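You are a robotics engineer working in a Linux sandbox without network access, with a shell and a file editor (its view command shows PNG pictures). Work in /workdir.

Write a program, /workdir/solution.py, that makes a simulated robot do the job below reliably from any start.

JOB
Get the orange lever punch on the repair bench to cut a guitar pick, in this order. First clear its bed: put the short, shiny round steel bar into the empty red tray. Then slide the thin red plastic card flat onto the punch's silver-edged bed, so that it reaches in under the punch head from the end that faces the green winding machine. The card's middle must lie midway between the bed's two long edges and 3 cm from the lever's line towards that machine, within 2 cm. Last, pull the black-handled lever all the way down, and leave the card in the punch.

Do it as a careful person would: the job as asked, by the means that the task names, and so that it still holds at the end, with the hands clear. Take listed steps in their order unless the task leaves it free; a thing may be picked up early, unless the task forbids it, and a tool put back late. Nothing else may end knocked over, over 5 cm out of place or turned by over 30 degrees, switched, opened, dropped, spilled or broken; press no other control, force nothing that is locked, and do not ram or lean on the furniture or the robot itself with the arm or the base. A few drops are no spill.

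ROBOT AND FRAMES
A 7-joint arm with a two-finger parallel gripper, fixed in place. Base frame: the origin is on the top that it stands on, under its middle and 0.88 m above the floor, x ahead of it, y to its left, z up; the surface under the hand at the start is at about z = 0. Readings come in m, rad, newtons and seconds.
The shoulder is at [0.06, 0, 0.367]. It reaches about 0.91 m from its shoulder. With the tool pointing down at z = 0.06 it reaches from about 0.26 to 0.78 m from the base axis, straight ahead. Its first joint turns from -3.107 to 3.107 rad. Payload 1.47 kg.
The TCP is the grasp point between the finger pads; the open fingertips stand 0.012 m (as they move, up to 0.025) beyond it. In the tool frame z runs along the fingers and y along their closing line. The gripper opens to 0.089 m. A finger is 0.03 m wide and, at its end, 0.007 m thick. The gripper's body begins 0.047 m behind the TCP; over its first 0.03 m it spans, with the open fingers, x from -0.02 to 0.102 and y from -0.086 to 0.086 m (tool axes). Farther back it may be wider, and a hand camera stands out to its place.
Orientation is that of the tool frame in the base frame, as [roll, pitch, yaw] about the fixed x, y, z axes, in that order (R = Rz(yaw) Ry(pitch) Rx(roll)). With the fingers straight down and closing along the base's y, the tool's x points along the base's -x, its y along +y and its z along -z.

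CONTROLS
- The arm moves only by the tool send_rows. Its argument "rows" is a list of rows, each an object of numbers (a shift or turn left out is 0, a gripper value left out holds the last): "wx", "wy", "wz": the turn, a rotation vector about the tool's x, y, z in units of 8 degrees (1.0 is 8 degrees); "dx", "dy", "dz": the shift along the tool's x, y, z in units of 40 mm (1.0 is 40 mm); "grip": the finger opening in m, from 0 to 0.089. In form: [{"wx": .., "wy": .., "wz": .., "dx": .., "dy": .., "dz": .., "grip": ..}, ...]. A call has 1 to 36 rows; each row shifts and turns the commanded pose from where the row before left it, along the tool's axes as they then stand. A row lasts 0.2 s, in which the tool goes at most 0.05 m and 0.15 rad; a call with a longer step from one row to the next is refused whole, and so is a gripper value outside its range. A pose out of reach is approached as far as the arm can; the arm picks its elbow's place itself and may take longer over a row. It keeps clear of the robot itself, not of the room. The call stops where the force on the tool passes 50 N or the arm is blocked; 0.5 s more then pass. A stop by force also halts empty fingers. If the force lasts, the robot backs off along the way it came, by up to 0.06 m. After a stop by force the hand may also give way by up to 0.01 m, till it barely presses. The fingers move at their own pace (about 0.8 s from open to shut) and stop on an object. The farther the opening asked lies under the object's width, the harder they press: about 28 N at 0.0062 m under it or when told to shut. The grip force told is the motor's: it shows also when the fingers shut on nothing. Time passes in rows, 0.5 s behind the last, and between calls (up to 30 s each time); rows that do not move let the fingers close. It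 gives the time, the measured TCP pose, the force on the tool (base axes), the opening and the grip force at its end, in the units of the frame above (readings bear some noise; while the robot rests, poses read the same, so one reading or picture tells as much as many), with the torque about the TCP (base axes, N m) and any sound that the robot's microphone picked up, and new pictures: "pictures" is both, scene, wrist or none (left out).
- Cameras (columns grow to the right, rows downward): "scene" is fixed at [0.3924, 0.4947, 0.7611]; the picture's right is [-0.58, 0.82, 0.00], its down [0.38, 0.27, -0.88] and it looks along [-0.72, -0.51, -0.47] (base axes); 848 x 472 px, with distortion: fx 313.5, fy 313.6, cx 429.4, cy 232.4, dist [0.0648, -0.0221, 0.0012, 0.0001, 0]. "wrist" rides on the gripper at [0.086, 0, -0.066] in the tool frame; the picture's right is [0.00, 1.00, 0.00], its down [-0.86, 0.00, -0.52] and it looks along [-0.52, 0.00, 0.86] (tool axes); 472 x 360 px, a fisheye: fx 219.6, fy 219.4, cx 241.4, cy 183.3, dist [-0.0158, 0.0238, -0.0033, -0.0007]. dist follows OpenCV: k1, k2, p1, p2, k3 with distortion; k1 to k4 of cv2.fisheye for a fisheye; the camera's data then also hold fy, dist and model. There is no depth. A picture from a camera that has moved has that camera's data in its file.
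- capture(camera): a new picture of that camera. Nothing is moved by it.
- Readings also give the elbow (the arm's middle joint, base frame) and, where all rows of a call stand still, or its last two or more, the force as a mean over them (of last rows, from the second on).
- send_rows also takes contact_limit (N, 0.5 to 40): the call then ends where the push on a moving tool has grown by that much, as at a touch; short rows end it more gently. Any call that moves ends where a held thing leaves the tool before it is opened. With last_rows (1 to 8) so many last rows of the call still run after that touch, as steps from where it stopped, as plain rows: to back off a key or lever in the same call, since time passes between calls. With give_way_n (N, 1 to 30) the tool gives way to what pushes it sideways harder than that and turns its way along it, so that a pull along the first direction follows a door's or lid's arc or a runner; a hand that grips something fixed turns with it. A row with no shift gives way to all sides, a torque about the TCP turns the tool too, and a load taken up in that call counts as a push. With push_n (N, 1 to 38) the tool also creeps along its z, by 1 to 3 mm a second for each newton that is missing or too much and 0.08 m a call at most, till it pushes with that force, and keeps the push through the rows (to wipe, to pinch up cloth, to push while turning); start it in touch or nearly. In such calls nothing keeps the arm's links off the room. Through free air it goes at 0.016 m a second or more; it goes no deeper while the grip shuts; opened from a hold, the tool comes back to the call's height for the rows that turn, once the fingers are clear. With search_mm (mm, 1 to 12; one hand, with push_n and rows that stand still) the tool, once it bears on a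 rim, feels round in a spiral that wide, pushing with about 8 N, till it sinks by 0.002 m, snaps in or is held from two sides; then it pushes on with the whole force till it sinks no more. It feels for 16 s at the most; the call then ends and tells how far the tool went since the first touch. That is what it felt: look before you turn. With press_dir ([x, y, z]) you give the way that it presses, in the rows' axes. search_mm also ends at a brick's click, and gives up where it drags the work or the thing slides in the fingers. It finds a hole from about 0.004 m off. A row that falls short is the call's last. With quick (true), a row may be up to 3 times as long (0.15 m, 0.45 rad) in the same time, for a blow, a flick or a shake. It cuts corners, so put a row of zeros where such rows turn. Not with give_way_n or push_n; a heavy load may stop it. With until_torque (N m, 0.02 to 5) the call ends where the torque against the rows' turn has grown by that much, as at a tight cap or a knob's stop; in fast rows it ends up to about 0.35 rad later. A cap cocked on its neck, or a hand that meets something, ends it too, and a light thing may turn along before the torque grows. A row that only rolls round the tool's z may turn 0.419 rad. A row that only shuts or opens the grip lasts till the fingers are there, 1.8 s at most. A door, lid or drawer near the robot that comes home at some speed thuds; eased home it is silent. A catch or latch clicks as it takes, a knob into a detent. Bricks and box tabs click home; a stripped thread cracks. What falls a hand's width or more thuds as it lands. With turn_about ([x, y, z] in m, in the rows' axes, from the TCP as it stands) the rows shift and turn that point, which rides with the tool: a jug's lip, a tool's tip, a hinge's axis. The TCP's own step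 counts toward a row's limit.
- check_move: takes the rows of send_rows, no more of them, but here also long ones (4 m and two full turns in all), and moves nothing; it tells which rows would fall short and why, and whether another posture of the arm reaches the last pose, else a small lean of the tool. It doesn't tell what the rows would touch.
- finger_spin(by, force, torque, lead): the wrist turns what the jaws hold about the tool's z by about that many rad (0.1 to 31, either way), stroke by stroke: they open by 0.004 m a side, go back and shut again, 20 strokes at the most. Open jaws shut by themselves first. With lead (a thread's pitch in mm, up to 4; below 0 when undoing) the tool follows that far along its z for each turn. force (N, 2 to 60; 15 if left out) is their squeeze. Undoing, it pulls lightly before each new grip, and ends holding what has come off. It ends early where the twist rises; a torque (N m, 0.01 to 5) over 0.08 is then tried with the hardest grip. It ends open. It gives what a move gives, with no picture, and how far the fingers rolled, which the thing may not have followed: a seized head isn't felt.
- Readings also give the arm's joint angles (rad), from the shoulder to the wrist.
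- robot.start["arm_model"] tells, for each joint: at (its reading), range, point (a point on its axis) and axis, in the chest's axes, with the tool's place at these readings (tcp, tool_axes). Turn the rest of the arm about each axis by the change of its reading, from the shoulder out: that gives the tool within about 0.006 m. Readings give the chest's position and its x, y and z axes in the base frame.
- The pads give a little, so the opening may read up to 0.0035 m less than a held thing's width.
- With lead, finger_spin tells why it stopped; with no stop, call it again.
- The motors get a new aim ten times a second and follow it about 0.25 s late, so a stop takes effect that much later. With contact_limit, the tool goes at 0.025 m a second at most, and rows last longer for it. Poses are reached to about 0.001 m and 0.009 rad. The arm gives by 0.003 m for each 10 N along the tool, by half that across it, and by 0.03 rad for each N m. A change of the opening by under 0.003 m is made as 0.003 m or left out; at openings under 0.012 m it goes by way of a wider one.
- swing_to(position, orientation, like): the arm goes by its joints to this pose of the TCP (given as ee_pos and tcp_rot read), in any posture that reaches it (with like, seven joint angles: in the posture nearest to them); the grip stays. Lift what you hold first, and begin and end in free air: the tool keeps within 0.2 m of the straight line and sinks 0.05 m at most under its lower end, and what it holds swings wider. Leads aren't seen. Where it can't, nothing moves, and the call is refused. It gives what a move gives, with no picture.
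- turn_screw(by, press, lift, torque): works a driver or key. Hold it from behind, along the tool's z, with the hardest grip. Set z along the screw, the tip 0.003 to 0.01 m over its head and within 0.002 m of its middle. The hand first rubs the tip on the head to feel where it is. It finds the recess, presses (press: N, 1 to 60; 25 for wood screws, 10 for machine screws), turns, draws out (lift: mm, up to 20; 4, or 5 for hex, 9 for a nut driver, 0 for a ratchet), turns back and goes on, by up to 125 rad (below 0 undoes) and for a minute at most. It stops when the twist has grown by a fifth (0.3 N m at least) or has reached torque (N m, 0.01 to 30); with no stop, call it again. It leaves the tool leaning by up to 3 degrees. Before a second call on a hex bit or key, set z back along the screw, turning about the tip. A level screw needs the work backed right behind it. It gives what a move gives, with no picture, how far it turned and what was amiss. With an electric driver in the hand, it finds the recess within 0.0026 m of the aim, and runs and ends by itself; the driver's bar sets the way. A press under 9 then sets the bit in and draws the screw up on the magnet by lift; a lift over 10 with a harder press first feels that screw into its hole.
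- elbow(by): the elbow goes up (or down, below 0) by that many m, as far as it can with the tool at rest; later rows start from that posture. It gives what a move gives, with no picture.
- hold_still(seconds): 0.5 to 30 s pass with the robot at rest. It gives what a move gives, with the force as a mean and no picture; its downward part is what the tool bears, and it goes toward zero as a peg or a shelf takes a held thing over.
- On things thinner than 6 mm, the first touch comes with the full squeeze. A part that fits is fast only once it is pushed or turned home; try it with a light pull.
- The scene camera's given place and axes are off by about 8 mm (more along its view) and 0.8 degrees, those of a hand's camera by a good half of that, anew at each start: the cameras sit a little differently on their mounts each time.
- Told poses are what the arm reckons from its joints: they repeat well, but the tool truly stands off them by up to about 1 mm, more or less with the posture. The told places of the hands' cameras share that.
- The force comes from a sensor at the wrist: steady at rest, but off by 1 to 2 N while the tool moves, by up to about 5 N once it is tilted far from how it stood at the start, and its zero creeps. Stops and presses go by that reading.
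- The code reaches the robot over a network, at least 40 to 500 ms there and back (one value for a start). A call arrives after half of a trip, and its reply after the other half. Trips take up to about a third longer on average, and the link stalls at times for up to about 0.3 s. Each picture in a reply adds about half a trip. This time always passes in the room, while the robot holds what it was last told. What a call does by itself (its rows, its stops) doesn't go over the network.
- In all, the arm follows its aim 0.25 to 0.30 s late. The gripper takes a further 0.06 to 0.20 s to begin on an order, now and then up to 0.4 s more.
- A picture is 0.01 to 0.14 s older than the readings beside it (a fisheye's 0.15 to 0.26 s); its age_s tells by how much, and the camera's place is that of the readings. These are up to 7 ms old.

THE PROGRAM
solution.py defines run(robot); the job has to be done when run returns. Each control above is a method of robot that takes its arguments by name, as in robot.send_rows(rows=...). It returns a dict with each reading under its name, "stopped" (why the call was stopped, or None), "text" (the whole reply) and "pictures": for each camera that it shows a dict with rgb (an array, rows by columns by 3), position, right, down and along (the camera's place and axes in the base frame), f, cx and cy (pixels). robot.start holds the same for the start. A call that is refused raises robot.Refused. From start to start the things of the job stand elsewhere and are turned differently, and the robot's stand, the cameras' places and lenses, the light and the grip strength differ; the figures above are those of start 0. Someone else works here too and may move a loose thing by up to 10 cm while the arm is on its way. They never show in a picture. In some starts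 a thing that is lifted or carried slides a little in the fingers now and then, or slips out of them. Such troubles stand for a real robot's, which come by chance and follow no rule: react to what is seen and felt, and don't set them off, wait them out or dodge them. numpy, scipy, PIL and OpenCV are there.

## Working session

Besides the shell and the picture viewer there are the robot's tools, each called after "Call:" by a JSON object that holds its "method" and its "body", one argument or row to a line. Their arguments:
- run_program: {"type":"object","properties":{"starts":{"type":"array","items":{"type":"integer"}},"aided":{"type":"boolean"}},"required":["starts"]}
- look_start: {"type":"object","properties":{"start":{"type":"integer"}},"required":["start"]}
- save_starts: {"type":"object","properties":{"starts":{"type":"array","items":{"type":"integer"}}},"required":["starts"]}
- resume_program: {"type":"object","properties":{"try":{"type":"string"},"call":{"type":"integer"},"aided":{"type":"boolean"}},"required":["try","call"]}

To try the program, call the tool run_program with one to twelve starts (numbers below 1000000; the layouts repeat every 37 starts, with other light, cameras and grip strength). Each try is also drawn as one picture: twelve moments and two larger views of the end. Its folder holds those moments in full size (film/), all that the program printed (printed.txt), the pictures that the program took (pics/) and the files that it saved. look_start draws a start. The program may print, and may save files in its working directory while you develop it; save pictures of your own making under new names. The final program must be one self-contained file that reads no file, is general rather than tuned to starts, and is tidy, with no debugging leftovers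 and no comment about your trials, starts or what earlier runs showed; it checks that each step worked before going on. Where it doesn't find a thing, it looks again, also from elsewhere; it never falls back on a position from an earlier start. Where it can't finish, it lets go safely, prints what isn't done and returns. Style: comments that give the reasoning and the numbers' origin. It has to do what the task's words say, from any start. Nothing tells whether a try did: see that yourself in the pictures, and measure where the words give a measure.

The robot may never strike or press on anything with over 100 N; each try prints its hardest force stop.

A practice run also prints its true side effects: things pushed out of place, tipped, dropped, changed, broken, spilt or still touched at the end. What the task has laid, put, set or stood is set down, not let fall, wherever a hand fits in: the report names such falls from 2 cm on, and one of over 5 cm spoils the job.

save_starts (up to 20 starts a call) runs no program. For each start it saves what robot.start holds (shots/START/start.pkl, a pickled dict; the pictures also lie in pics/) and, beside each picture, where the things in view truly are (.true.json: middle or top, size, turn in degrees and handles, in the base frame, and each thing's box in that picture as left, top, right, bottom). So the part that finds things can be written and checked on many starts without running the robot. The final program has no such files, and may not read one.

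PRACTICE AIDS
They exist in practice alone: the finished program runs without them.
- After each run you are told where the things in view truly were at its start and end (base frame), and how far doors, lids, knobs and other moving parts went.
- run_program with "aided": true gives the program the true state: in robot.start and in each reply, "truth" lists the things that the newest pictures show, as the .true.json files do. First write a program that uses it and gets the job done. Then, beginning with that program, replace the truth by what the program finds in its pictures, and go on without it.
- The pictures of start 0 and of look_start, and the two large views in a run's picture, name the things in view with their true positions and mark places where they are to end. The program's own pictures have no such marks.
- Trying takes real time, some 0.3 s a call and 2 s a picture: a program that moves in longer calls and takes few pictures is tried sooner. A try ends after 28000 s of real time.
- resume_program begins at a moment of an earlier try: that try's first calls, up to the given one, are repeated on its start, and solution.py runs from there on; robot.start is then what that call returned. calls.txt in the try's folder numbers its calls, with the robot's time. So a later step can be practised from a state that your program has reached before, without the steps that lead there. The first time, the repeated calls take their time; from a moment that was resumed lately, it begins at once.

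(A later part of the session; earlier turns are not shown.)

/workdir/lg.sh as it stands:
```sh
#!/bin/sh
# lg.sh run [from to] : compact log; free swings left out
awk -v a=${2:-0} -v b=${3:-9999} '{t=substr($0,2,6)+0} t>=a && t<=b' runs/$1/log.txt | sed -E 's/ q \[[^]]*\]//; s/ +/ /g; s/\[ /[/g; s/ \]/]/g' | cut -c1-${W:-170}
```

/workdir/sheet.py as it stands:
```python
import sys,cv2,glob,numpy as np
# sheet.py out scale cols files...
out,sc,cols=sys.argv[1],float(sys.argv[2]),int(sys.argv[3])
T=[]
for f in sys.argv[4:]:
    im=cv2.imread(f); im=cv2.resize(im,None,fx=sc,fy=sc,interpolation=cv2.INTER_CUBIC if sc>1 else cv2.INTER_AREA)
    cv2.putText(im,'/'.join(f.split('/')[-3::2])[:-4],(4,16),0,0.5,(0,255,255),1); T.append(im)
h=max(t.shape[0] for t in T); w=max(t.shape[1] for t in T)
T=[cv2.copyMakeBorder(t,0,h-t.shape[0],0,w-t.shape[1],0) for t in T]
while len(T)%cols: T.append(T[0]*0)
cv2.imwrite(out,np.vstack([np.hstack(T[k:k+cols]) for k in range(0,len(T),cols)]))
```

Call:
{"method": "run_program", "body": {
  "starts": [37,38,39,40,41,42,43,44,45,46,47,48]
}}

```text
start 37: the program ran to its end; ended at 160 s after 89 calls; force stops 0; side effects: none; picture: runs/013_start37/film.png
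truly, at the start (base frame, m): steel tone bar middle [0.273, -0.425, 0.052], turned 53.0 degrees; reject tray middle [0.229, -0.192, 0.015], turned -80.0 degrees; celluloid blank middle [0.1, -0.2, 0.022], turned -90.0 degrees; pick punch bed top [0.266, -0.44, 0.04], turned -180.0 degrees; pick punch lever middle [0.24, -0.385, 0.155], turned to -0.0 degrees (shut 0.0, open 27.0); vinyl record middle [-0.24, -0.44, 0.394], turned -90.0 degrees; empty record sleeve middle [-0.24, -0.44, 0.392], turned -90.0 degrees
truly, at the end (base frame, m): steel tone bar middle [0.228, -0.191, 0.014], turned 84.0 degrees; reject tray middle [0.229, -0.192, 0.015], turned -80.0 degrees; celluloid blank middle [0.266, -0.439, 0.041], turned 0.0 degrees; pick punch bed top [0.266, -0.44, 0.04], turned -180.0 degrees; pick punch lever middle [0.24, -0.385, 0.155], turned to -0.0 degrees (shut 0.0, open 27.0); sponge middle [0.44, -0.22, 0.016]; pickup winder crank middle [0.478, -0.43, 0.122], turned to 0.0 degrees (shut 0.0, open 360.0); guitar polish tin middle [0.1, -0.201, 0.011], turned -90.0 degrees; pickup winder zero button middle [0.55, -0.387, 0.058], slid to -0.0 (shut 0.0, open 0.003); felt dauber middle [0.39, 0.045, 0.029], turned -90.0 degrees; pickup bobbin middle [0.618, -0.42, 0.1], turned to -0.0 degrees (shut 0.0, open 360.0); oil dish middle [0.5, 0.045, 0.013], turned -90.0 degrees
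truly, parts that move: pick punch lever turns from 0 (shut) to 27 (open) degrees: -0 at the start, -0 to 25.6 on the way, -0 at the end; pickup winder crank turns from 0 (shut) to 360 (open) degrees: 0 at the start, 0 to 0 on the way, 0 at the end; pickup bobbin turns from 0 (shut) to 360 (open) degrees: -0 at the start, -0 to -0 on the way, -0 at the end; pickup winder zero button slides from 0 (shut) to 3 (open) mm: -0 at the start, -0 to -0 on the way, -0 at the end; guitar tuner power switch turns from 0 (shut) to 24 (open) degrees: -0 at the start, -0 to -0 on the way, -0 at the end; ultrasonic bath stop button slides from 0 (shut) to 3 (open) mm: -0 at the start, -0 to -0 on the way, -0 at the end; ultrasonic bath start button slides from 0 (shut) to 3 (open) mm: -0 at the start, -0 to -0 on the way, -0 at the end; turntable start button slides from 0 (shut) to 3 (open) mm: -0 at the start, -0 to -0 on the way, -0 at the end
Done.

start 38: the program ran to its end; ended at 153 s after 104 calls; force stops 0; side effects: none; picture: runs/013_start38/film.png
truly, at the start (base frame, m): steel tone bar middle [0.286, -0.461, 0.052], turned 80.0 degrees; reject tray middle [0.214, -0.199, 0.015], turned -180.0 degrees; celluloid blank middle [0.1, -0.2, 0.022], turned -90.0 degrees; pick punch bed top [0.266, -0.44, 0.04], turned 180.0 degrees; pick punch lever middle [0.24, -0.385, 0.155], turned to -0.0 degrees (shut 0.0, open 27.0); pickup winder crank middle [0.478, -0.43, 0.122], turned to 0.0 degrees (shut 0.0, open 360.0)
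truly, at the end (base frame, m): steel tone bar middle [0.473, -0.551, 0.011], turned -88.0 degrees; reject tray middle [0.214, -0.199, 0.015], turned -180.0 degrees; celluloid blank middle [0.1, -0.2, 0.022], turned -90.0 degrees; pick punch bed top [0.266, -0.44, 0.04], turned 180.0 degrees; pick punch lever middle [0.24, -0.385, 0.155], turned to -0.0 degrees (shut 0.0, open 27.0); guitar tuner middle [0.698, -0.25, 0.019], turned 179.0 degrees; guitar tuner power switch middle [0.717, -0.23, 0.039], turned to -0.0 degrees (shut 0.0, open 24.0); pickup bobbin middle [0.618, -0.42, 0.1], turned to -0.0 degrees (shut 0.0, open 360.0); ultrasonic bath stop button middle [0.835, -0.302, 0.026], slid to -0.0 (shut 0.0, open 0.003); pickup winder crank middle [0.478, -0.43, 0.122], turned to 0.0 degrees (shut 0.0, open 360.0); ultrasonic bath middle [0.9, -0.39, 0.065], turned 180.0 degrees; sponge middle [0.44, -0.22, 0.016]; water beaker middle [1.0, -0.2, 0.075], turned -90.0 degrees; pliers middle [0.752, 0.034, 0.008], turned -90.0 degrees; ultrasonic bath plug middle [0.9, -0.585, 0.15], turned 180.0 degrees; oil dish middle [0.5, 0.045, 0.013], turned -90.0 degrees
truly, parts that move: pick punch lever turns from 0 (shut) to 27 (open) degrees: -0 at the start, -0 to -0 on the way, -0 at the end; pickup winder crank turns from 0 (shut) to 360 (open) degrees: 0 at the start, 0 to 0 on the way, 0 at the end; pickup bobbin turns from 0 (shut) to 360 (open) degrees: -0 at the start, -0 to -0 on the way, -0 at the end; pickup winder zero button slides from 0 (shut) to 3 (open) mm: -0 at the start, -0 to -0 on the way, -0 at the end; guitar tuner power switch turns from 0 (shut) to 24 (open) degrees: -0 at the start, -0 to -0 on the way, -0 at the end; ultrasonic bath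 stop button slides from 0 (shut) to 3 (open) mm: -0 at the start, -0 to -0 on the way, -0 at the end; ultrasonic bath start button slides from 0 (shut) to 3 (open) mm: -0 at the start, -0 to -0 on the way, -0 at the end
putting the bar into the tray: stopped in row 7: the held thing left the tool; the commanded pose is now the measured one
putting the bar into the tray: the fingers met something on the way to the bar
putting the bar into the tray: the fingers met something on the way to the bar
putting the bar into the tray: the fingers met something on the way to the bar
putting the bar into the tray: the fingers met something on the way to the bar
Not done: putting the bar into the tray; sliding the card into the punch; pulling the lever

start 39: the program ran to its end; ended at 179 s after 115 calls; force stops 0; side effects: none; picture: runs/013_start39/film.png
truly, at the start (base frame, m): steel tone bar middle [0.228, -0.435, 0.052], turned 86.0 degrees; reject tray middle [0.263, -0.254, 0.015], turned -7.0 degrees; celluloid blank middle [0.05, -0.2, 0.022], turned -90.0 degrees; pick punch bed top [0.216, -0.44, 0.04], turned 180.0 degrees; pick punch lever middle [0.19, -0.385, 0.155], turned to -0.0 degrees (shut 0.0, open 27.0); pickup winder crank middle [0.428, -0.43, 0.122], turned to 0.0 degrees (shut 0.0, open 360.0); pickup bobbin middle [0.568, -0.42, 0.1], turned to -0.0 degrees (shut 0.0, open 360.0)
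truly, at the end (base frame, m): steel tone bar middle [0.263, -0.255, 0.014], turned 166.0 degrees; reject tray middle [0.263, -0.254, 0.015], turned -7.0 degrees; celluloid blank middle [0.213, -0.442, 0.041], turned 0.0 degrees; pick punch bed top [0.216, -0.44, 0.04], turned 180.0 degrees; pick punch lever middle [0.19, -0.385, 0.155], turned to -0.0 degrees (shut 0.0, open 27.0); sponge middle [0.39, -0.22, 0.016]; pickup winder crank middle [0.428, -0.43, 0.122], turned to 0.0 degrees (shut 0.0, open 360.0); guitar polish tin middle [0.05, -0.201, 0.011], turned -90.0 degrees; pickup winder zero button middle [0.5, -0.387, 0.058], slid to -0.0 (shut 0.0, open 0.003); felt dauber middle [0.34, 0.045, 0.029], turned -90.0 degrees; pickup bobbin middle [0.568, -0.42, 0.1], turned to -0.0 degrees (shut 0.0, open 360.0); oil dish middle [0.45, 0.045, 0.013], turned -90.0 degrees
truly, parts that move: pick punch lever turns from 0 (shut) to 27 (open) degrees: -0 at the start, -0 to 25.6 on the way, -0 at the end; pickup winder crank turns from 0 (shut) to 360 (open) degrees: 0 at the start, 0 to 0 on the way, 0 at the end; pickup bobbin turns from 0 (shut) to 360 (open) degrees: -0 at the start, -0 to -0 on the way, -0 at the end; pickup winder zero button slides from 0 (shut) to 3 (open) mm: -0 at the start, -0 to -0 on the way, -0 at the end; turntable start button slides from 0 (shut) to 3 (open) mm: -0 at the start, -0 to -0 on the way, -0 at the end
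sliding the card into the punch: the card does not slide
Done.

start 40: the program ran to its end; ended at 142 s after 83 calls; force stops 0; side effects: none; picture: runs/013_start40/film.png
truly, at the start (base frame, m): steel tone bar middle [0.513, -0.125, 0.052], turned -5.0 degrees; reject tray middle [0.339, 0.11, 0.015], turned -19.0 degrees; celluloid blank middle [0.212, -0.071, 0.022], turned -45.0 degrees; pick punch bed top [0.499, -0.123, 0.04], turned -135.0 degrees; pick punch lever middle [0.442, -0.103, 0.155], turned to -0.0 degrees (shut 0.0, open 27.0)
truly, at the end (base frame, m): steel tone bar middle [0.33, 0.113, 0.014], turned -18.0 degrees; reject tray middle [0.339, 0.11, 0.015], turned -19.0 degrees; celluloid blank middle [0.499, -0.121, 0.041], turned 43.0 degrees; pick punch bed top [0.499, -0.123, 0.04], turned -135.0 degrees; pick punch lever middle [0.442, -0.103, 0.155], turned to -0.0 degrees (shut 0.0, open 27.0); sponge middle [0.467, 0.156, 0.016]; pickup winder crank middle [0.642, 0.034, 0.122], turned to 0.0 degrees (shut 0.0, open 360.0); guitar polish tin middle [0.213, -0.071, 0.011], turned -45.0 degrees; pickup winder zero button middle [0.662, 0.116, 0.058], slid to -0.0 (shut 0.0, open 0.003); felt dauber middle [0.244, 0.308, 0.029], turned -45.0 degrees; pickup bobbin middle [0.734, 0.14, 0.1], turned to -0.0 degrees (shut 0.0, open 360.0); oil dish middle [0.322, 0.386, 0.013], turned -45.0 degrees
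truly, parts that move: pick punch lever turns from 0 (shut) to 27 (open) degrees: -0 at the start, -0 to 25.6 on the way, -0 at the end; pickup winder crank turns from 0 (shut) to 360 (open) degrees: 0 at the start, 0 to 0 on the way, 0 at the end; pickup bobbin turns from 0 (shut) to 360 (open) degrees: -0 at the start, -0 to -0 on the way, -0 at the end; pickup winder zero button slides from 0 (shut) to 3 (open) mm: -0 at the start, -0 to -0 on the way, -0 at the end; turntable start button slides from 0 (shut) to 3 (open) mm: -0 at the start, -0 to -0 on the way, -0 at the end
Done.

start 41: the program ran to its end; ended at 136 s after 78 calls; force stops 0; side effects: none; picture: runs/013_start41/film.png
truly, at the start (base frame, m): steel tone bar middle [0.273, -0.436, 0.05], turned -14.0 degrees; reject tray middle [0.424, -0.078, 0.015], turned 82.0 degrees; celluloid blank middle [0.1, -0.2, 0.022], turned -90.0 degrees; pick punch bed top [0.266, -0.44, 0.04], turned -180.0 degrees; pick punch lever middle [0.24, -0.385, 0.155], turned to -0.0 degrees (shut 0.0, open 27.0); pickup winder crank middle [0.478, -0.43, 0.122], turned to 0.0 degrees (shut 0.0, open 360.0)
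truly, at the end (base frame, m): steel tone bar middle [0.424, -0.084, 0.014], turned 81.0 degrees; reject tray middle [0.424, -0.078, 0.015], turned 82.0 degrees; celluloid blank middle [0.268, -0.44, 0.041], turned 0.0 degrees; pick punch bed top [0.266, -0.44, 0.04], turned -180.0 degrees; pick punch lever middle [0.24, -0.385, 0.155], turned to -0.0 degrees (shut 0.0, open 27.0); sponge middle [0.44, -0.22, 0.016]; pickup winder crank middle [0.478, -0.43, 0.122], turned to 0.0 degrees (shut 0.0, open 360.0); guitar polish tin middle [0.1, -0.201, 0.011], turned -89.0 degrees; pickup winder zero button middle [0.55, -0.387, 0.058], slid to -0.0 (shut 0.0, open 0.003); felt dauber middle [0.39, 0.045, 0.029], turned -90.0 degrees; pickup bobbin middle [0.618, -0.42, 0.1], turned to -0.0 degrees (shut 0.0, open 360.0); oil dish middle [0.5, 0.045, 0.013], turned -90.0 degrees
truly, parts that move: pick punch lever turns from 0 (shut) to 27 (open) degrees: -0 at the start, -0 to 25.6 on the way, -0 at the end; pickup winder crank turns from 0 (shut) to 360 (open) degrees: 0 at the start, 0 to 0 on the way, 0 at the end; pickup winder zero button slides from 0 (shut) to 3 (open) mm: -0 at the start, -0 to -0 on the way, -0 at the end; pickup bobbin turns from 0 (shut) to 360 (open) degrees: -0 at the start, -0 to -0 on the way, -0 at the end; guitar tuner power switch turns from 0 (shut) to 24 (open) degrees: -0 at the start, -0 to -0 on the way, -0 at the end
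Done.

start 42: the program ran to its end; ended at 180 s after 88 calls; force stops 0; side effects: none; picture: runs/013_start42/film.png
truly, at the start (base frame, m): steel tone bar middle [0.172, -0.446, 0.05], turned -14.0 degrees; reject tray middle [0.197, -0.158, 0.015], turned 164.0 degrees; celluloid blank middle [0.0, -0.2, 0.022], turned -90.0 degrees; pick punch bed top [0.166, -0.44, 0.04], turned 180.0 degrees; pick punch lever middle [0.14, -0.385, 0.155], turned to -0.0 degrees (shut 0.0, open 27.0); pickup winder crank middle [0.378, -0.43, 0.122], turned to 0.0 degrees (shut 0.0, open 360.0); pickup bobbin middle [0.518, -0.42, 0.1], turned to -0.0 degrees (shut 0.0, open 360.0); sponge middle [0.34, -0.22, 0.016]
truly, at the end (base frame, m): steel tone bar middle [0.215, -0.166, 0.014], turned 74.0 degrees; reject tray middle [0.197, -0.158, 0.015], turned 164.0 degrees; celluloid blank middle [0.166, -0.44, 0.041], turned 0.0 degrees; pick punch bed top [0.166, -0.44, 0.04], turned 180.0 degrees; pick punch lever middle [0.14, -0.385, 0.155], turned to -0.0 degrees (shut 0.0, open 27.0); sponge middle [0.34, -0.22, 0.016]; pickup winder crank middle [0.378, -0.43, 0.122], turned to 0.0 degrees (shut 0.0, open 360.0); guitar polish tin middle [0.0, -0.203, 0.011], turned -90.0 degrees; pickup winder zero button middle [0.45, -0.387, 0.058], slid to -0.0 (shut 0.0, open 0.003); felt dauber middle [0.29, 0.045, 0.029], turned -90.0 degrees; pickup bobbin middle [0.518, -0.42, 0.1], turned to -0.0 degrees (shut 0.0, open 360.0); oil dish middle [0.4, 0.045, 0.013], turned -90.0 degrees
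truly, parts that move: pick punch lever turns from 0 (shut) to 27 (open) degrees: -0 at the start, -0 to 25.6 on the way, -0 at the end; pickup winder crank turns from 0 (shut) to 360 (open) degrees: 0 at the start, 0 to 0 on the way, 0 at the end; pickup bobbin turns from 0 (shut) to 360 (open) degrees: -0 at the start, -0 to -0 on the way, -0 at the end; pickup winder zero button slides from 0 (shut) to 3 (open) mm: -0 at the start, -0 to -0 on the way, -0 at the end; guitar tuner power switch turns from 0 (shut) to 24 (open) degrees: -0 at the start, -0 to -0 on the way, -0 at the end
Done.

start 43: the program ran to its end; ended at 158 s after 85 calls; force stops 0; side effects: none; picture: runs/013_start43/film.png
truly, at the start (base frame, m): steel tone bar middle [0.228, -0.458, 0.052], turned 120.0 degrees; reject tray middle [0.255, -0.216, 0.015], turned 84.0 degrees; celluloid blank middle [0.05, -0.2, 0.022], turned -90.0 degrees; pick punch bed top [0.216, -0.44, 0.04], turned 180.0 degrees; pick punch lever middle [0.19, -0.385, 0.155], turned to -0.0 degrees (shut 0.0, open 27.0); pickup winder crank middle [0.428, -0.43, 0.122], turned to 0.0 degrees (shut 0.0, open 360.0)
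truly, at the end (base frame, m): steel tone bar middle [0.254, -0.215, 0.014], turned 97.0 degrees; reject tray middle [0.255, -0.216, 0.015], turned 84.0 degrees; celluloid blank middle [0.217, -0.438, 0.041], turned 0.0 degrees; pick punch bed top [0.216, -0.44, 0.04], turned 180.0 degrees; pick punch lever middle [0.19, -0.385, 0.155], turned to -0.0 degrees (shut 0.0, open 27.0); sponge middle [0.39, -0.22, 0.016]; pickup winder crank middle [0.428, -0.43, 0.122], turned to 0.0 degrees (shut 0.0, open 360.0); guitar polish tin middle [0.05, -0.202, 0.011], turned -90.0 degrees; pickup winder zero button middle [0.5, -0.387, 0.058], slid to -0.0 (shut 0.0, open 0.003); felt dauber middle [0.34, 0.045, 0.029], turned -90.0 degrees; pickup bobbin middle [0.568, -0.42, 0.1], turned to -0.0 degrees (shut 0.0, open 360.0); oil dish middle [0.45, 0.045, 0.013], turned -90.0 degrees
truly, parts that move: pick punch lever turns from 0 (shut) to 27 (open) degrees: -0 at the start, -0 to 25.6 on the way, -0 at the end; pickup winder crank turns from 0 (shut) to 360 (open) degrees: 0 at the start, 0 to 0 on the way, 0 at the end; pickup bobbin turns from 0 (shut) to 360 (open) degrees: -0 at the start, -0 to -0 on the way, -0 at the end; pickup winder zero button slides from 0 (shut) to 3 (open) mm: -0 at the start, -0 to -0 on the way, -0 at the end; guitar tuner power switch turns from 0 (shut) to 24 (open) degrees: -0 at the start, -0 to -0 on the way, -0 at the end; turntable start button slides from 0 (shut) to 3 (open) mm: -0 at the start, -0 to -0 on the way, -0 at the end
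Done.

start 44: the program ran to its end; ended at 133 s after 84 calls; force stops 0; side effects: none; picture: runs/013_start44/film.png
truly, at the start (base frame, m): steel tone bar middle [0.298, -0.439, 0.053], turned -93.0 degrees; reject tray middle [0.274, -0.157, 0.015], turned -9.0 degrees; celluloid blank middle [0.1, -0.2, 0.022], turned -90.0 degrees; pick punch bed top [0.266, -0.44, 0.04], turned -180.0 degrees; pick punch lever middle [0.24, -0.385, 0.155], turned to -0.0 degrees (shut 0.0, open 27.0); pickup winder crank middle [0.478, -0.43, 0.122], turned to 0.0 degrees (shut 0.0, open 360.0)
truly, at the end (base frame, m): steel tone bar middle [0.273, -0.16, 0.014], turned 156.0 degrees; reject tray middle [0.274, -0.157, 0.015], turned -9.0 degrees; celluloid blank middle [0.267, -0.439, 0.041], turned 1.0 degrees; pick punch bed top [0.266, -0.44, 0.04], turned -180.0 degrees; pick punch lever middle [0.24, -0.385, 0.155], turned to -0.0 degrees (shut 0.0, open 27.0); sponge middle [0.44, -0.22, 0.016]; pickup winder crank middle [0.478, -0.43, 0.122], turned to 0.0 degrees (shut 0.0, open 360.0); guitar polish tin middle [0.1, -0.201, 0.011], turned -90.0 degrees; pickup winder zero button middle [0.55, -0.387, 0.058], slid to -0.0 (shut 0.0, open 0.003); felt dauber middle [0.39, 0.045, 0.029], turned -90.0 degrees; pickup bobbin middle [0.618, -0.42, 0.1], turned to -0.0 degrees (shut 0.0, open 360.0); oil dish middle [0.5, 0.045, 0.013], turned -90.0 degrees
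truly, parts that move: pick punch lever turns from 0 (shut) to 27 (open) degrees: -0 at the start, -0 to 25.6 on the way, -0 at the end; pickup winder crank turns from 0 (shut) to 360 (open) degrees: 0 at the start, 0 to 0 on the way, 0 at the end; pickup winder zero button slides from 0 (shut) to 3 (open) mm: -0 at the start, -0 to -0 on the way, -0 at the end; pickup bobbin turns from 0 (shut) to 360 (open) degrees: -0 at the start, -0 to -0 on the way, -0 at the end; guitar tuner power switch turns from 0 (shut) to 24 (open) degrees: -0 at the start, -0 to -0 on the way, -0 at the end
Done.

start 45: the program ran to its end; ended at 151 s after 85 calls; force stops 0; side effects: none; picture: runs/013_start45/film.png
truly, at the start (base frame, m): steel tone bar middle [0.285, -0.44, 0.053], turned -90.0 degrees; reject tray middle [0.252, -0.258, 0.015], turned 87.0 degrees; celluloid blank middle [0.1, -0.2, 0.022], turned -90.0 degrees; pick punch bed top [0.266, -0.44, 0.04], turned 180.0 degrees; pick punch lever middle [0.24, -0.385, 0.155], turned to -0.0 degrees (shut 0.0, open 27.0); vinyl record middle [-0.24, -0.44, 0.394], turned -90.0 degrees; empty record sleeve middle [-0.24, -0.44, 0.392], turned -90.0 degrees
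truly, at the end (base frame, m): steel tone bar middle [0.225, -0.258, 0.014], turned -93.0 degrees; reject tray middle [0.252, -0.258, 0.015], turned 87.0 degrees; celluloid blank middle [0.268, -0.44, 0.041], turned 0.0 degrees; pick punch bed top [0.266, -0.44, 0.04], turned 180.0 degrees; pick punch lever middle [0.24, -0.385, 0.155], turned to -0.0 degrees (shut 0.0, open 27.0); sponge middle [0.44, -0.22, 0.016]; pickup winder crank middle [0.478, -0.43, 0.122], turned to 0.0 degrees (shut 0.0, open 360.0); guitar polish tin middle [0.1, -0.201, 0.011], turned -90.0 degrees; pickup winder zero button middle [0.55, -0.387, 0.058], slid to -0.0 (shut 0.0, open 0.003); felt dauber middle [0.39, 0.045, 0.029], turned -90.0 degrees; pickup bobbin middle [0.618, -0.42, 0.1], turned to -0.0 degrees (shut 0.0, open 360.0); oil dish middle [0.5, 0.045, 0.013], turned -90.0 degrees
truly, parts that move: pick punch lever turns from 0 (shut) to 27 (open) degrees: -0 at the start, -0 to 25.6 on the way, -0 at the end; pickup winder crank turns from 0 (shut) to 360 (open) degrees: 0 at the start, 0 to 0 on the way, 0 at the end; pickup bobbin turns from 0 (shut) to 360 (open) degrees: -0 at the start, -0 to -0 on the way, -0 at the end; pickup winder zero button slides from 0 (shut) to 3 (open) mm: -0 at the start, -0 to -0 on the way, -0 at the end; guitar tuner power switch turns from 0 (shut) to 24 (open) degrees: -0 at the start, -0 to -0 on the way, -0 at the end
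Done.

start 46: the program ran to its end; ended at 167 s after 81 calls; force stops 0; side effects: none; picture: runs/013_start46/film.png
truly, at the start (base frame, m): steel tone bar middle [0.276, -0.455, 0.052], turned 65.0 degrees; reject tray middle [0.437, -0.07, 0.015], turned 178.0 degrees; celluloid blank middle [0.1, -0.2, 0.022], turned -90.0 degrees; pick punch bed top [0.266, -0.44, 0.04], turned 180.0 degrees; pick punch lever middle [0.24, -0.385, 0.155], turned to -0.0 degrees (shut 0.0, open 27.0); vinyl record middle [-0.24, -0.44, 0.394], turned -90.0 degrees; empty record sleeve middle [-0.24, -0.44, 0.392], turned -90.0 degrees
truly, at the end (base frame, m): steel tone bar middle [0.431, -0.067, 0.014], turned -2.0 degrees; reject tray middle [0.437, -0.07, 0.015], turned 178.0 degrees; celluloid blank middle [0.267, -0.439, 0.041], turned 0.0 degrees; pick punch bed top [0.266, -0.44, 0.04], turned 180.0 degrees; pick punch lever middle [0.24, -0.385, 0.155], turned to -0.0 degrees (shut 0.0, open 27.0); sponge middle [0.44, -0.22, 0.016]; pickup winder crank middle [0.478, -0.43, 0.122], turned to 0.0 degrees (shut 0.0, open 360.0); guitar polish tin middle [0.1, -0.201, 0.011], turned -90.0 degrees; pickup winder zero button middle [0.55, -0.387, 0.058], slid to -0.0 (shut 0.0, open 0.003); felt dauber middle [0.39, 0.045, 0.029], turned -90.0 degrees; pickup bobbin middle [0.618, -0.42, 0.1], turned to -0.0 degrees (shut 0.0, open 360.0); oil dish middle [0.5, 0.045, 0.013], turned -90.0 degrees
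truly, parts that move: pick punch lever turns from 0 (shut) to 27 (open) degrees: -0 at the start, -0 to 25.6 on the way, -0 at the end; pickup winder crank turns from 0 (shut) to 360 (open) degrees: 0 at the start, 0 to 0 on the way, 0 at the end; pickup winder zero button slides from 0 (shut) to 3 (open) mm: -0 at the start, -0 to -0 on the way, -0 at the end; pickup bobbin turns from 0 (shut) to 360 (open) degrees: -0 at the start, -0 to -0 on the way, -0 at the end; guitar tuner power switch turns from 0 (shut) to 24 (open) degrees: -0 at the start, -0 to -0 on the way, -0 at the end; ultrasonic bath stop button slides from 0 (shut) to 3 (open) mm: -0 at the start, -0 to -0 on the way, -0 at the end; ultrasonic bath start button slides from 0 (shut) to 3 (open) mm: -0 at the start, -0 to -0 on the way, -0 at the end
Done.

start 47: the program ran to its end; ended at 71 s after 37 calls; force stops 0; side effects: none; picture: runs/013_start47/film.png
truly, at the start (base frame, m): steel tone bar middle [0.285, -0.44, 0.053], turned -90.0 degrees; reject tray middle [0.299, -0.252, 0.015], turned 100.0 degrees; celluloid blank middle [0.1, -0.2, 0.022], turned -90.0 degrees; pick punch bed top [0.266, -0.44, 0.04], turned 180.0 degrees; pick punch lever middle [0.24, -0.385, 0.155], turned to -0.0 degrees (shut 0.0, open 27.0); vinyl record middle [-0.24, -0.44, 0.394], turned -90.0 degrees; empty record sleeve middle [-0.24, -0.44, 0.392], turned -90.0 degrees
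truly, at the end (base frame, m): steel tone bar middle [0.254, -0.445, 0.052], turned -87.0 degrees; reject tray middle [0.299, -0.252, 0.015], turned 100.0 degrees; celluloid blank middle [0.1, -0.2, 0.022], turned -90.0 degrees; pick punch bed top [0.266, -0.44, 0.04], turned 180.0 degrees; pick punch lever middle [0.24, -0.385, 0.155], turned to -0.0 degrees (shut 0.0, open 27.0); pickup winder crank middle [0.478, -0.43, 0.122], turned to 0.0 degrees (shut 0.0, open 360.0); pickup winder zero button middle [0.55, -0.387, 0.058], slid to -0.0 (shut 0.0, open 0.003); sponge middle [0.44, -0.22, 0.016]; guitar polish tin middle [0.1, -0.2, 0.011], turned -90.0 degrees; pickup bobbin middle [0.618, -0.42, 0.1], turned to -0.0 degrees (shut 0.0, open 360.0)
truly, parts that move: pick punch lever turns from 0 (shut) to 27 (open) degrees: -0 at the start, -0 to -0 on the way, -0 at the end; pickup winder crank turns from 0 (shut) to 360 (open) degrees: 0 at the start, 0 to 0 on the way, 0 at the end; pickup winder zero button slides from 0 (shut) to 3 (open) mm: -0 at the start, -0 to -0 on the way, -0 at the end; pickup bobbin turns from 0 (shut) to 360 (open) degrees: -0 at the start, -0 to -0 on the way, -0 at the end
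putting the bar into the tray: the fingers missed the bar
putting the bar into the tray: no room to grip the bar
putting the bar into the tray: no room to grip the bar
putting the bar into the tray: no room to grip the bar
putting the bar into the tray: no room to grip the bar
Not done: putting the bar into the tray; sliding the card into the punch; pulling the lever

start 48: the program ran to its end; ended at 142 s after 81 calls; force stops 0; side effects: none; picture: runs/013_start48/film.png
truly, at the start (base frame, m): steel tone bar middle [0.428, 0.274, 0.052], turned -126.0 degrees; reject tray middle [0.278, 0.256, 0.015], turned 95.0 degrees; celluloid blank middle [0.2, 0.1, 0.022], turned 0.0 degrees; pick punch bed top [0.44, 0.266, 0.04], turned -90.0 degrees; pick punch lever middle [0.385, 0.24, 0.155], turned to -0.0 degrees (shut 0.0, open 27.0); vinyl record middle [0.44, -0.24, 0.394], turned 0.0 degrees; empty record sleeve middle [0.44, -0.24, 0.392], turned 0.0 degrees
truly, at the end (base frame, m): steel tone bar middle [0.285, 0.258, 0.014], turned -10.0 degrees; reject tray middle [0.278, 0.256, 0.015], turned 95.0 degrees; celluloid blank middle [0.437, 0.267, 0.041], turned 90.0 degrees; pick punch bed top [0.44, 0.266, 0.04], turned -90.0 degrees; pick punch lever middle [0.385, 0.24, 0.155], turned to -0.0 degrees (shut 0.0, open 27.0); sponge middle [0.22, 0.44, 0.016]; guitar polish tin middle [0.201, 0.1, 0.011], turned 0.0 degrees; pickup winder zero button middle [0.387, 0.55, 0.058], slid to -0.0 (shut 0.0, open 0.003); felt dauber middle [-0.045, 0.39, 0.029], turned 0.0 degrees; pickup bobbin middle [0.42, 0.618, 0.1], turned to -0.0 degrees (shut 0.0, open 360.0); oil dish middle [-0.045, 0.5, 0.013], turned 0.0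 degrees
truly, parts that move: pick punch lever turns from 0 (shut) to 27 (open) degrees: -0 at the start, -0 to 25.6 on the way, -0 at the end; pickup winder crank turns from 0 (shut) to 360 (open) degrees: 0 at the start, 0 to 0 on the way, 0 at the end; pickup bobbin turns from 0 (shut) to 360 (open) degrees: -0 at the start, -0 to -0 on the way, -0 at the end; pickup winder zero button slides from 0 (shut) to 3 (open) mm: -0 at the start, -0 to -0 on the way, -0 at the end; turntable start button slides from 0 (shut) to 3 (open) mm: -0 at the start, -0 to -0 on the way, -0 at the end; guitar tuner power switch turns from 0 (shut) to 24 (open) degrees: -0 at the start, -0 to -0 on the way, -0 at the end
Done.
```

```bash
cd /workdir && ./lg.sh 013_start38 20 75 | grep -v "move.*gap 0.0[0-9]* $" | head -50; echo; ./lg.sh 013_start38 | grep -B8 -A3 "left the tool" | head -30
```

```text
[22.7] punch [0.2387 -0.442 0.] 0.0333 0.5009 [-0.0019 -0.0001 0.0095 -0.0042 0.0016 0.0009]
[22.7] see 0.065 at [-0.0273 0.2424 0.] yaw 0.4 score 0.84 share 0.95
[22.7] see 0.043 at [-0.1557 0.2428 0.] yaw -89.3 score 0.90 share 0.50
[22.7] see 0.043 at [-0.1413 0.2418 0.021] yaw -89.7 score 0.91 share 0.80
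[22.7] see 0.043 at [-0.1285 0.2449 0.04] yaw 89.9 score 0.77 share 0.65
[22.7] choose look_at. 0.5338 0.0 0.0 0.16
[24.5] see 0.034 at [0.0331 -0.0338 0.004] yaw 82.2 score 0.75 share 0.69
[24.5] see 0.034 at [0.0454 -0.0222 0.04] yaw 79.3 score 0.81 share 0.85
[24.5] choose bar_gras 1.2271 1.0 0.2094 0.0 0.0 0.2094 -1.0
[28.6] route 0.0 3.0
[30.8] see 0.034 at [0.0145 -0.0116 0.004] yaw 77.0 score 0.53 share 0.56
[30.8] see 0.034 at [0.0423 -0.0217 0.04] yaw 80.1 score 0.80 share 0.77
[38.4] choose bar_rest 2.3662 3.4034 0.0 0.0 0.0 0.0
[38.4] route 0.3636 67.0
[49.0] refused [-2.7790e-01 -2.3000e-03 -2.4680e-01 2.4202e+00 1.5379e+00 -1.0900e-01
[52.2] refused [-0.0606 -0.138 -0.3017 2.5566 2.1065 -0.4044 0.8315]
[54.6] move [0.1529 0.1424 0.2659] z[0.42 -0.47 -0.78] err [41.3 -42.1 19.1] F [0.6 0.2 0.5] gap 0.0043 STOP stopped in row 7: the held thing left the tool; the commanded
[54.6] TROUBLE stopped in row 7: the held thing left the tool; the commanded pose is now the measured one
[57.1] choose look_at. 1.1138 4.7124 0.05 0.16
[65.3] see 0.034 at [0.0278 0.2249 0.004] yaw 83.6 score 0.26 share 0.02
[65.3] see 0.034 at [0.2492 0.1922 0.04] yaw -84.0 score 0.29 share 0.00
[65.3] choose look_at. 0.9496 4.7124 0.05 0.16
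[66.6] see 0.034 at [0.0372 0.2243 0.004] yaw 84.0 score 0.26 share 0.00
[66.6] see 0.034 at [0.2492 0.1922 0.04] yaw -84.0 score 0.29 share 0.00
[66.6] choose look_at. 0.7167 0.0 0.0 0.16
[69.6] see 0.034 at [-0.0499 0.3121 0.004] yaw -0.0 score 0.22 share 0.00
[69.6] see 0.034 at [-0.0201 0.1021 0.04] yaw -6.0 score 0.29 share 0.00
[69.6] choose look_at. 0.6243 0.0 0.0 0.16
[72.5] see 0.034 at [0.4297 0.2108 0.004] yaw -89.8 score 0.58 share 0.50
[72.5] see 0.034 at [0.4224 0.2029 0.04] yaw -89.9 score 0.61 share 0.50
[72.5] choose look_at. 0.5964 0.0 0.0 0.16
[74.6] see 0.034 at [0.4189 0.2093 0.004] yaw 89.3 score 0.55 share 0.50
[74.6] see 0.034 at [0.4609 0.1566 0.04] yaw -0.4 score 0.61 share 0.63
[74.6] choose bar_gras 0.2312 0.0 0.0 0.0 0.0 0.0 -1.0

[38.4] route 0.3636 67.0
[45.8] move [0.0734 -0.0062 0.1627] z[-0.15 -0.04 -0.99] err [0.3 0.4 -0.2] F [0.3 -0.1 -0.4] gap 0.0723 
[47.4] move [0.1965 0.0394 0.2122] z[0.29 -0.11 -0.95] err [0.3 0.4 -0.2] F [0.5 -0. 0.] gap 0.0723 
[49.0] move [0.2373 0.0679 0.2663] z[0.53 -0.26 -0.81] err [0.1 0.1 0.5] F [1.4 0.3 -0.2] gap 0.0723 
[49.0] refused [-2.7790e-01 -2.3000e-03 -2.4680e-01 2.4202e+00 1.5379e+00 -1.0900e-01
 3.7410e-01]
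[52.2] move [0.1997 0.105 0.281] z[0.52 -0.42 -0.74] err [0. 0.3 1.8] F [1.7 -0.4 0.8] gap 0.0723 
[52.2] refused [-0.0606 -0.138 -0.3017 2.5566 2.1065 -0.4044 0.8315]
[54.6] move [0.1529 0.1424 0.2659] z[0.42 -0.47 -0.78] err [41.3 -42.1 19.1] F [0.6 0.2 0.5] gap 0.0043 STOP stopped in row 7: the held thing left the tool; the commanded
[54.6] TROUBLE stopped in row 7: the held thing left the tool; the commanded pose is now the measured one
[55.5] move [0.1531 0.1423 0.266] z[0.42 -0.47 -0.78] err [0.2 -0.1 0.1] F [0.6 -0. 0.3] gap 0.0 
[57.1] move [0.1524 0.1424 0.3063] z[0.42 -0.47 -0.78] err [-0.5 0. 0.4] F [0.6 0.2 0.5] gap 0.0 
[57.1] choose look_at. 1.1138 4.7124 0.05 0.16
```

View /workdir/runs/013_start38/film.png

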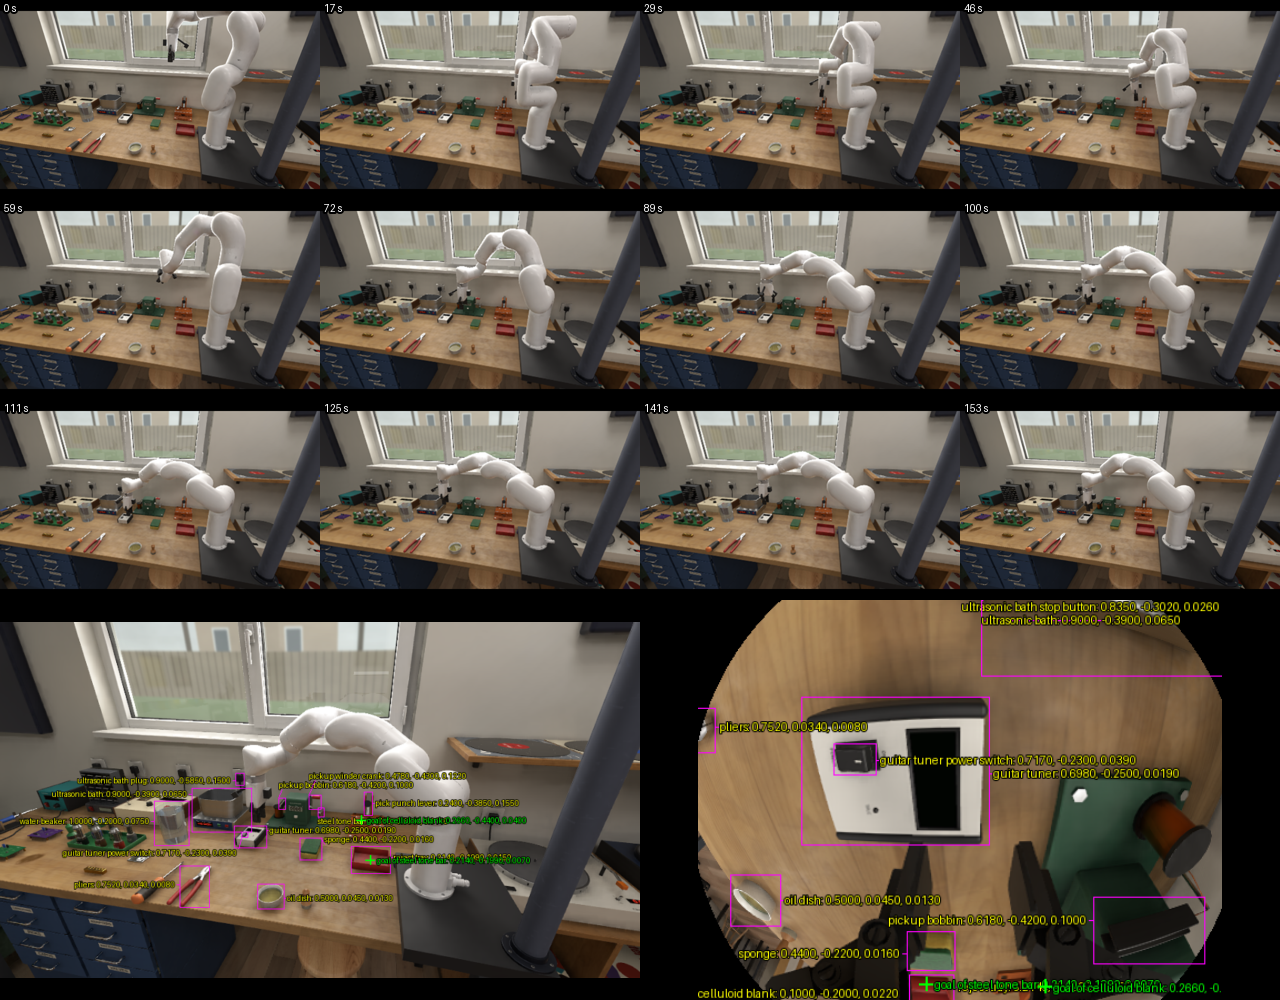

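```bash
cd /workdir && ./lg.sh 013_start47 22 75 | head -50
```

```text
[23.0] move [0.0123 0.0403 0.2001] z[-0.01 -0.05 -1.] err [0.5 0.3 -0.6] F [0.1 -0. -0.4] gap 0.0796 
[25.4] move [0.0897 0.0198 0.1997] z[0. 0. -1.] err [-0.3 -0.2 -0.3] F [-0.4 0.4 -0.3] gap 0.0796 
[25.4] punch [0.2398 -0.4408 0.] -0.0227 0.5564 [0.0011 -0.0003 -0.0039 0.0038 0.002 0.0006]
[25.4] see 0.065 at [0.059 0.1891 0.] yaw -79.1 score 0.83 share 0.96
[25.4] see 0.043 at [-0.1539 0.242 0.] yaw -89.3 score 0.91 share 0.57
[25.4] see 0.043 at [-0.1403 0.2411 0.021] yaw -89.9 score 0.93 share 0.92
[25.4] see 0.043 at [-0.1284 0.2447 0.04] yaw 89.9 score 0.87 share 0.58
[25.4] choose look_at. 0.5351 0.0 0.0 0.16
[28.4] move [2.710e-02 1.000e-04 1.999e-01] z[0. 0. -1.] err [1.1 0.1 -0.1] F [-0.1 -0. -0.6] gap 0.0796 
[28.4] see 0.034 at [0.0329 -0.0053 0.004] yaw -89.7 score 0.71 share 0.85
[28.4] see 0.034 at [0.0452 0.0001 0.04] yaw -89.9 score 0.86 share 0.75
[28.4] choose bar_gras 0.7616 1.0 0.0 0.0 0.0 0.2094 -1.0
[31.8] move [0.0255 -0. 0.1996] z[0. 0. -1.] err [-0.5 -0. -0.4] F [-0. 0.3 -0.6] gap 0.0876 
[31.8] route 0.0 3.0
[33.2] move [0.0705 0.0118 0.1642] z[-0.13 0. -0.99] err [0.1 0.3 0.3] F [-0.1 -0.3 -0.9] gap 0.0876 
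[34.4] move [5.660e-02 -1.000e-04 1.239e-01] z[-0.21 0. -0.98] err [-0.6 -0.3 -0.5] F [0.5 -0.3 -0.3] gap 0.0876 
[34.4] see 0.034 at [0.0115 -0.0108 0.004] yaw -89.2 score 0.55 share 0.50
[34.4] see 0.034 at [0.0424 0.0003 0.04] yaw -89.7 score 0.80 share 0.56
[38.1] move [0.0445 -0.0003 0.0661] z[-0.21 -0. -0.98] err [-0.2 -0.5 0.4] F [0.3 -0.6 0.2] gap 0.0876 
[39.9] move [0.0445 -0.0014 0.0666] z[-0.21 -0. -0.98] err [-0.2 -1.6 0.9] F [0.3 -2.6 0.2] gap 0.0728 
[42.1] move [0.053 -0.0283 0.0889] z[-0.18 -0.08 -0.98] err [8.3 -28.5 23.2] F [7.3 -38.3 15.8] gap 0.0036 
[43.9] move [0.0443 0.0002 0.0656] z[-0.21 0. -0.98] err [-0.4 0. -0.1] F [0.2 -0.3 0.] gap 0.0868 
[43.9] TROUBLE the fingers missed the bar
[45.5] move [0.053 0.0003 0.1055] z[-0.21 -0. -0.98] err [-0.1 0.2 0.7] F [0.6 -0.1 -0.2] gap 0.0868 
[45.5] choose look_at. 0.5492 0.0 0.0 0.16
[45.5] route 0.0 4.0
[46.7] move [0.0551 -0.0067 0.1128] z[-0.19 -0. -0.98] err [0. 0.2 -0.2] F [0.1 -0.2 -0.3] gap 0.0868 
[47.9] move [0.0545 0.0093 0.1712] z[-0.12 0.02 -0.99] err [0.4 0.7 -0.1] F [0.3 -0.3 -0.1] gap 0.0868 
[49.1] move [0.0452 0.001 0.1995] z[0. -0. -1.] err [-0. 0.8 -0.5] F [-0.1 0.1 -0.4] gap 0.0868 
[49.1] see 0.034 at [-0.0067 0.0038 0.004] yaw -86.7 score 0.65 share 0.69
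[49.1] see 0.034 at [0.0129 -0.0021 0.04] yaw -89.4 score 0.82 share 0.79
[49.1] TROUBLE no room to grip the bar
[53.7] move [0.0452 0.0005 0.2402] z[0. -0. -1.] err [0.1 0.3 0.2] F [0. -0.1 -0.6] gap 0.0868 
[53.7] choose look_at. 0.7375 0.0 0.0 0.16
[54.9] move [0.0131 -0.0021 0.1996] z[0. -0. -1.] err [0.2 -0.1 -0.4] F [0.3 0. -0.3] gap 0.0868 
[54.9] see 0.034 at [-0.0006 0.0047 0.004] yaw -87.9 score 0.69 share 0.85
[54.9] see 0.034 at [0.0144 -0.0019 0.04] yaw 89.7 score 0.82 share 0.60
[54.9] TROUBLE no room to grip the bar
[59.5] move [0.0132 -0.0023 0.2408] z[0. -0. -1.] err [0.3 -0.3 0.8] F [0.1 0.1 -0.5] gap 0.0868 
[59.5] choose look_at. 0.7114 0.0 0.0 0.16
[60.6] move [0.0143 -0.002 0.2002] z[-0. -0. -1.] err [-0.1 -0.1 0.2] F [0. -0.2 -0.3] gap 0.0868 
[60.6] see 0.034 at [0.0001 -0.0087 0.004] yaw -86.6 score 0.69 share 0.69
[60.6] see 0.034 at [0.0138 -0.002 0.04] yaw -87.2 score 0.83 share 0.79
[60.6] TROUBLE no room to grip the bar
[65.2] move [0.0146 -0.0015 0.2395] z[0. -0. -1.] err [0.2 0.4 -0.5] F [-0.1 -0. -0.4] gap 0.0868 
[65.2] choose look_at. 0.7199 0.0 0.0 0.16
[66.5] move [0.014 -0.0023 0.2005] z[0. -0. -1.] err [0.2 -0.3 0.5] F [0.4 -0.2 -0.6] gap 0.0868 
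[66.5] see 0.034 at [-0.0002 -0.0082 0.004] yaw -87.1 score 0.70 share 0.79
[66.5] see 0.034 at [0.0134 -0.0018 0.04] yaw -87.5 score 0.85 share 0.69
[66.5] TROUBLE no room to grip the bar
```

```bash
cd /workdir && ls runs/013_start47/pics/*wrist.png runs/013_start47/film runs/013_start38/pics/*wrist.png | tr '\n' ' '; cat runs/013_start47/calls.txt | sed -n 14,24p; f=$(ls runs/013_start47/pics/*wrist.png); python sheet.py v/a.png 1.4 2 $(echo "$f" | sed -n '4,7p')
```

```text
runs/013_start38/pics/000_wrist.png runs/013_start38/pics/005_wrist.png runs/013_start38/pics/009_wrist.png runs/013_start38/pics/013_wrist.png runs/013_start38/pics/015_wrist.png runs/013_start38/pics/020_wrist.png runs/013_start38/pics/044_wrist.png runs/013_start38/pics/046_wrist.png runs/013_start38/pics/048_wrist.png runs/013_start38/pics/051_wrist.png runs/013_start38/pics/053_wrist.png runs/013_start38/pics/057_wrist.png runs/013_start38/pics/063_wrist.png runs/013_start38/pics/066_wrist.png runs/013_start38/pics/070_wrist.png runs/013_start38/pics/073_wrist.png runs/013_start38/pics/077_wrist.png runs/013_start38/pics/081_wrist.png runs/013_start38/pics/084_wrist.png runs/013_start38/pics/090_wrist.png runs/013_start38/pics/094_wrist.png runs/013_start38/pics/097_wrist.png runs/013_start38/pics/101_wrist.png runs/013_start38/pics/107_wrist.png runs/013_start38/pics/110_wrist.png runs/013_start38/pics/113_wrist.png runs/013_start38/pics/117_wrist.png runs/013_start38/pics/120_wrist.png runs/013_start38/pics/124_wrist.png runs/013_start47/pics/000_wrist.png runs/013_start47/pics/006_wrist.png runs/013_start47/pics/011_wrist.png runs/013_start47/pics/016_wrist.png runs/013_start47/pics/018_wrist.png runs/013_start47/pics/023_wrist.png runs/013_start47/pics/035_wrist.png runs/013_start47/pics/039_wrist.png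 runs/013_start47/pics/043_wrist.png runs/013_start47/pics/047_wrist.png  runs/013_start47/film: 00_0s.png 01_6s.png 02_11s.png 03_18s.png 04_25s.png 05_32s.png 06_44s.png 07_49s.png 08_55s.png 09_61s.png 10_67s.png 11_71s.png 14 28.7 s capture
15 31.8 s send_rows
16 33.2 s swing_to
17 34.4 s swing_to
18 34.6 s capture
19 38.1 s send_rows
20 39.9 s send_rows
21 42.1 s send_rows
22 43.9 s send_rows
23 45.5 s send_rows
24 46.7 s swing_to
```

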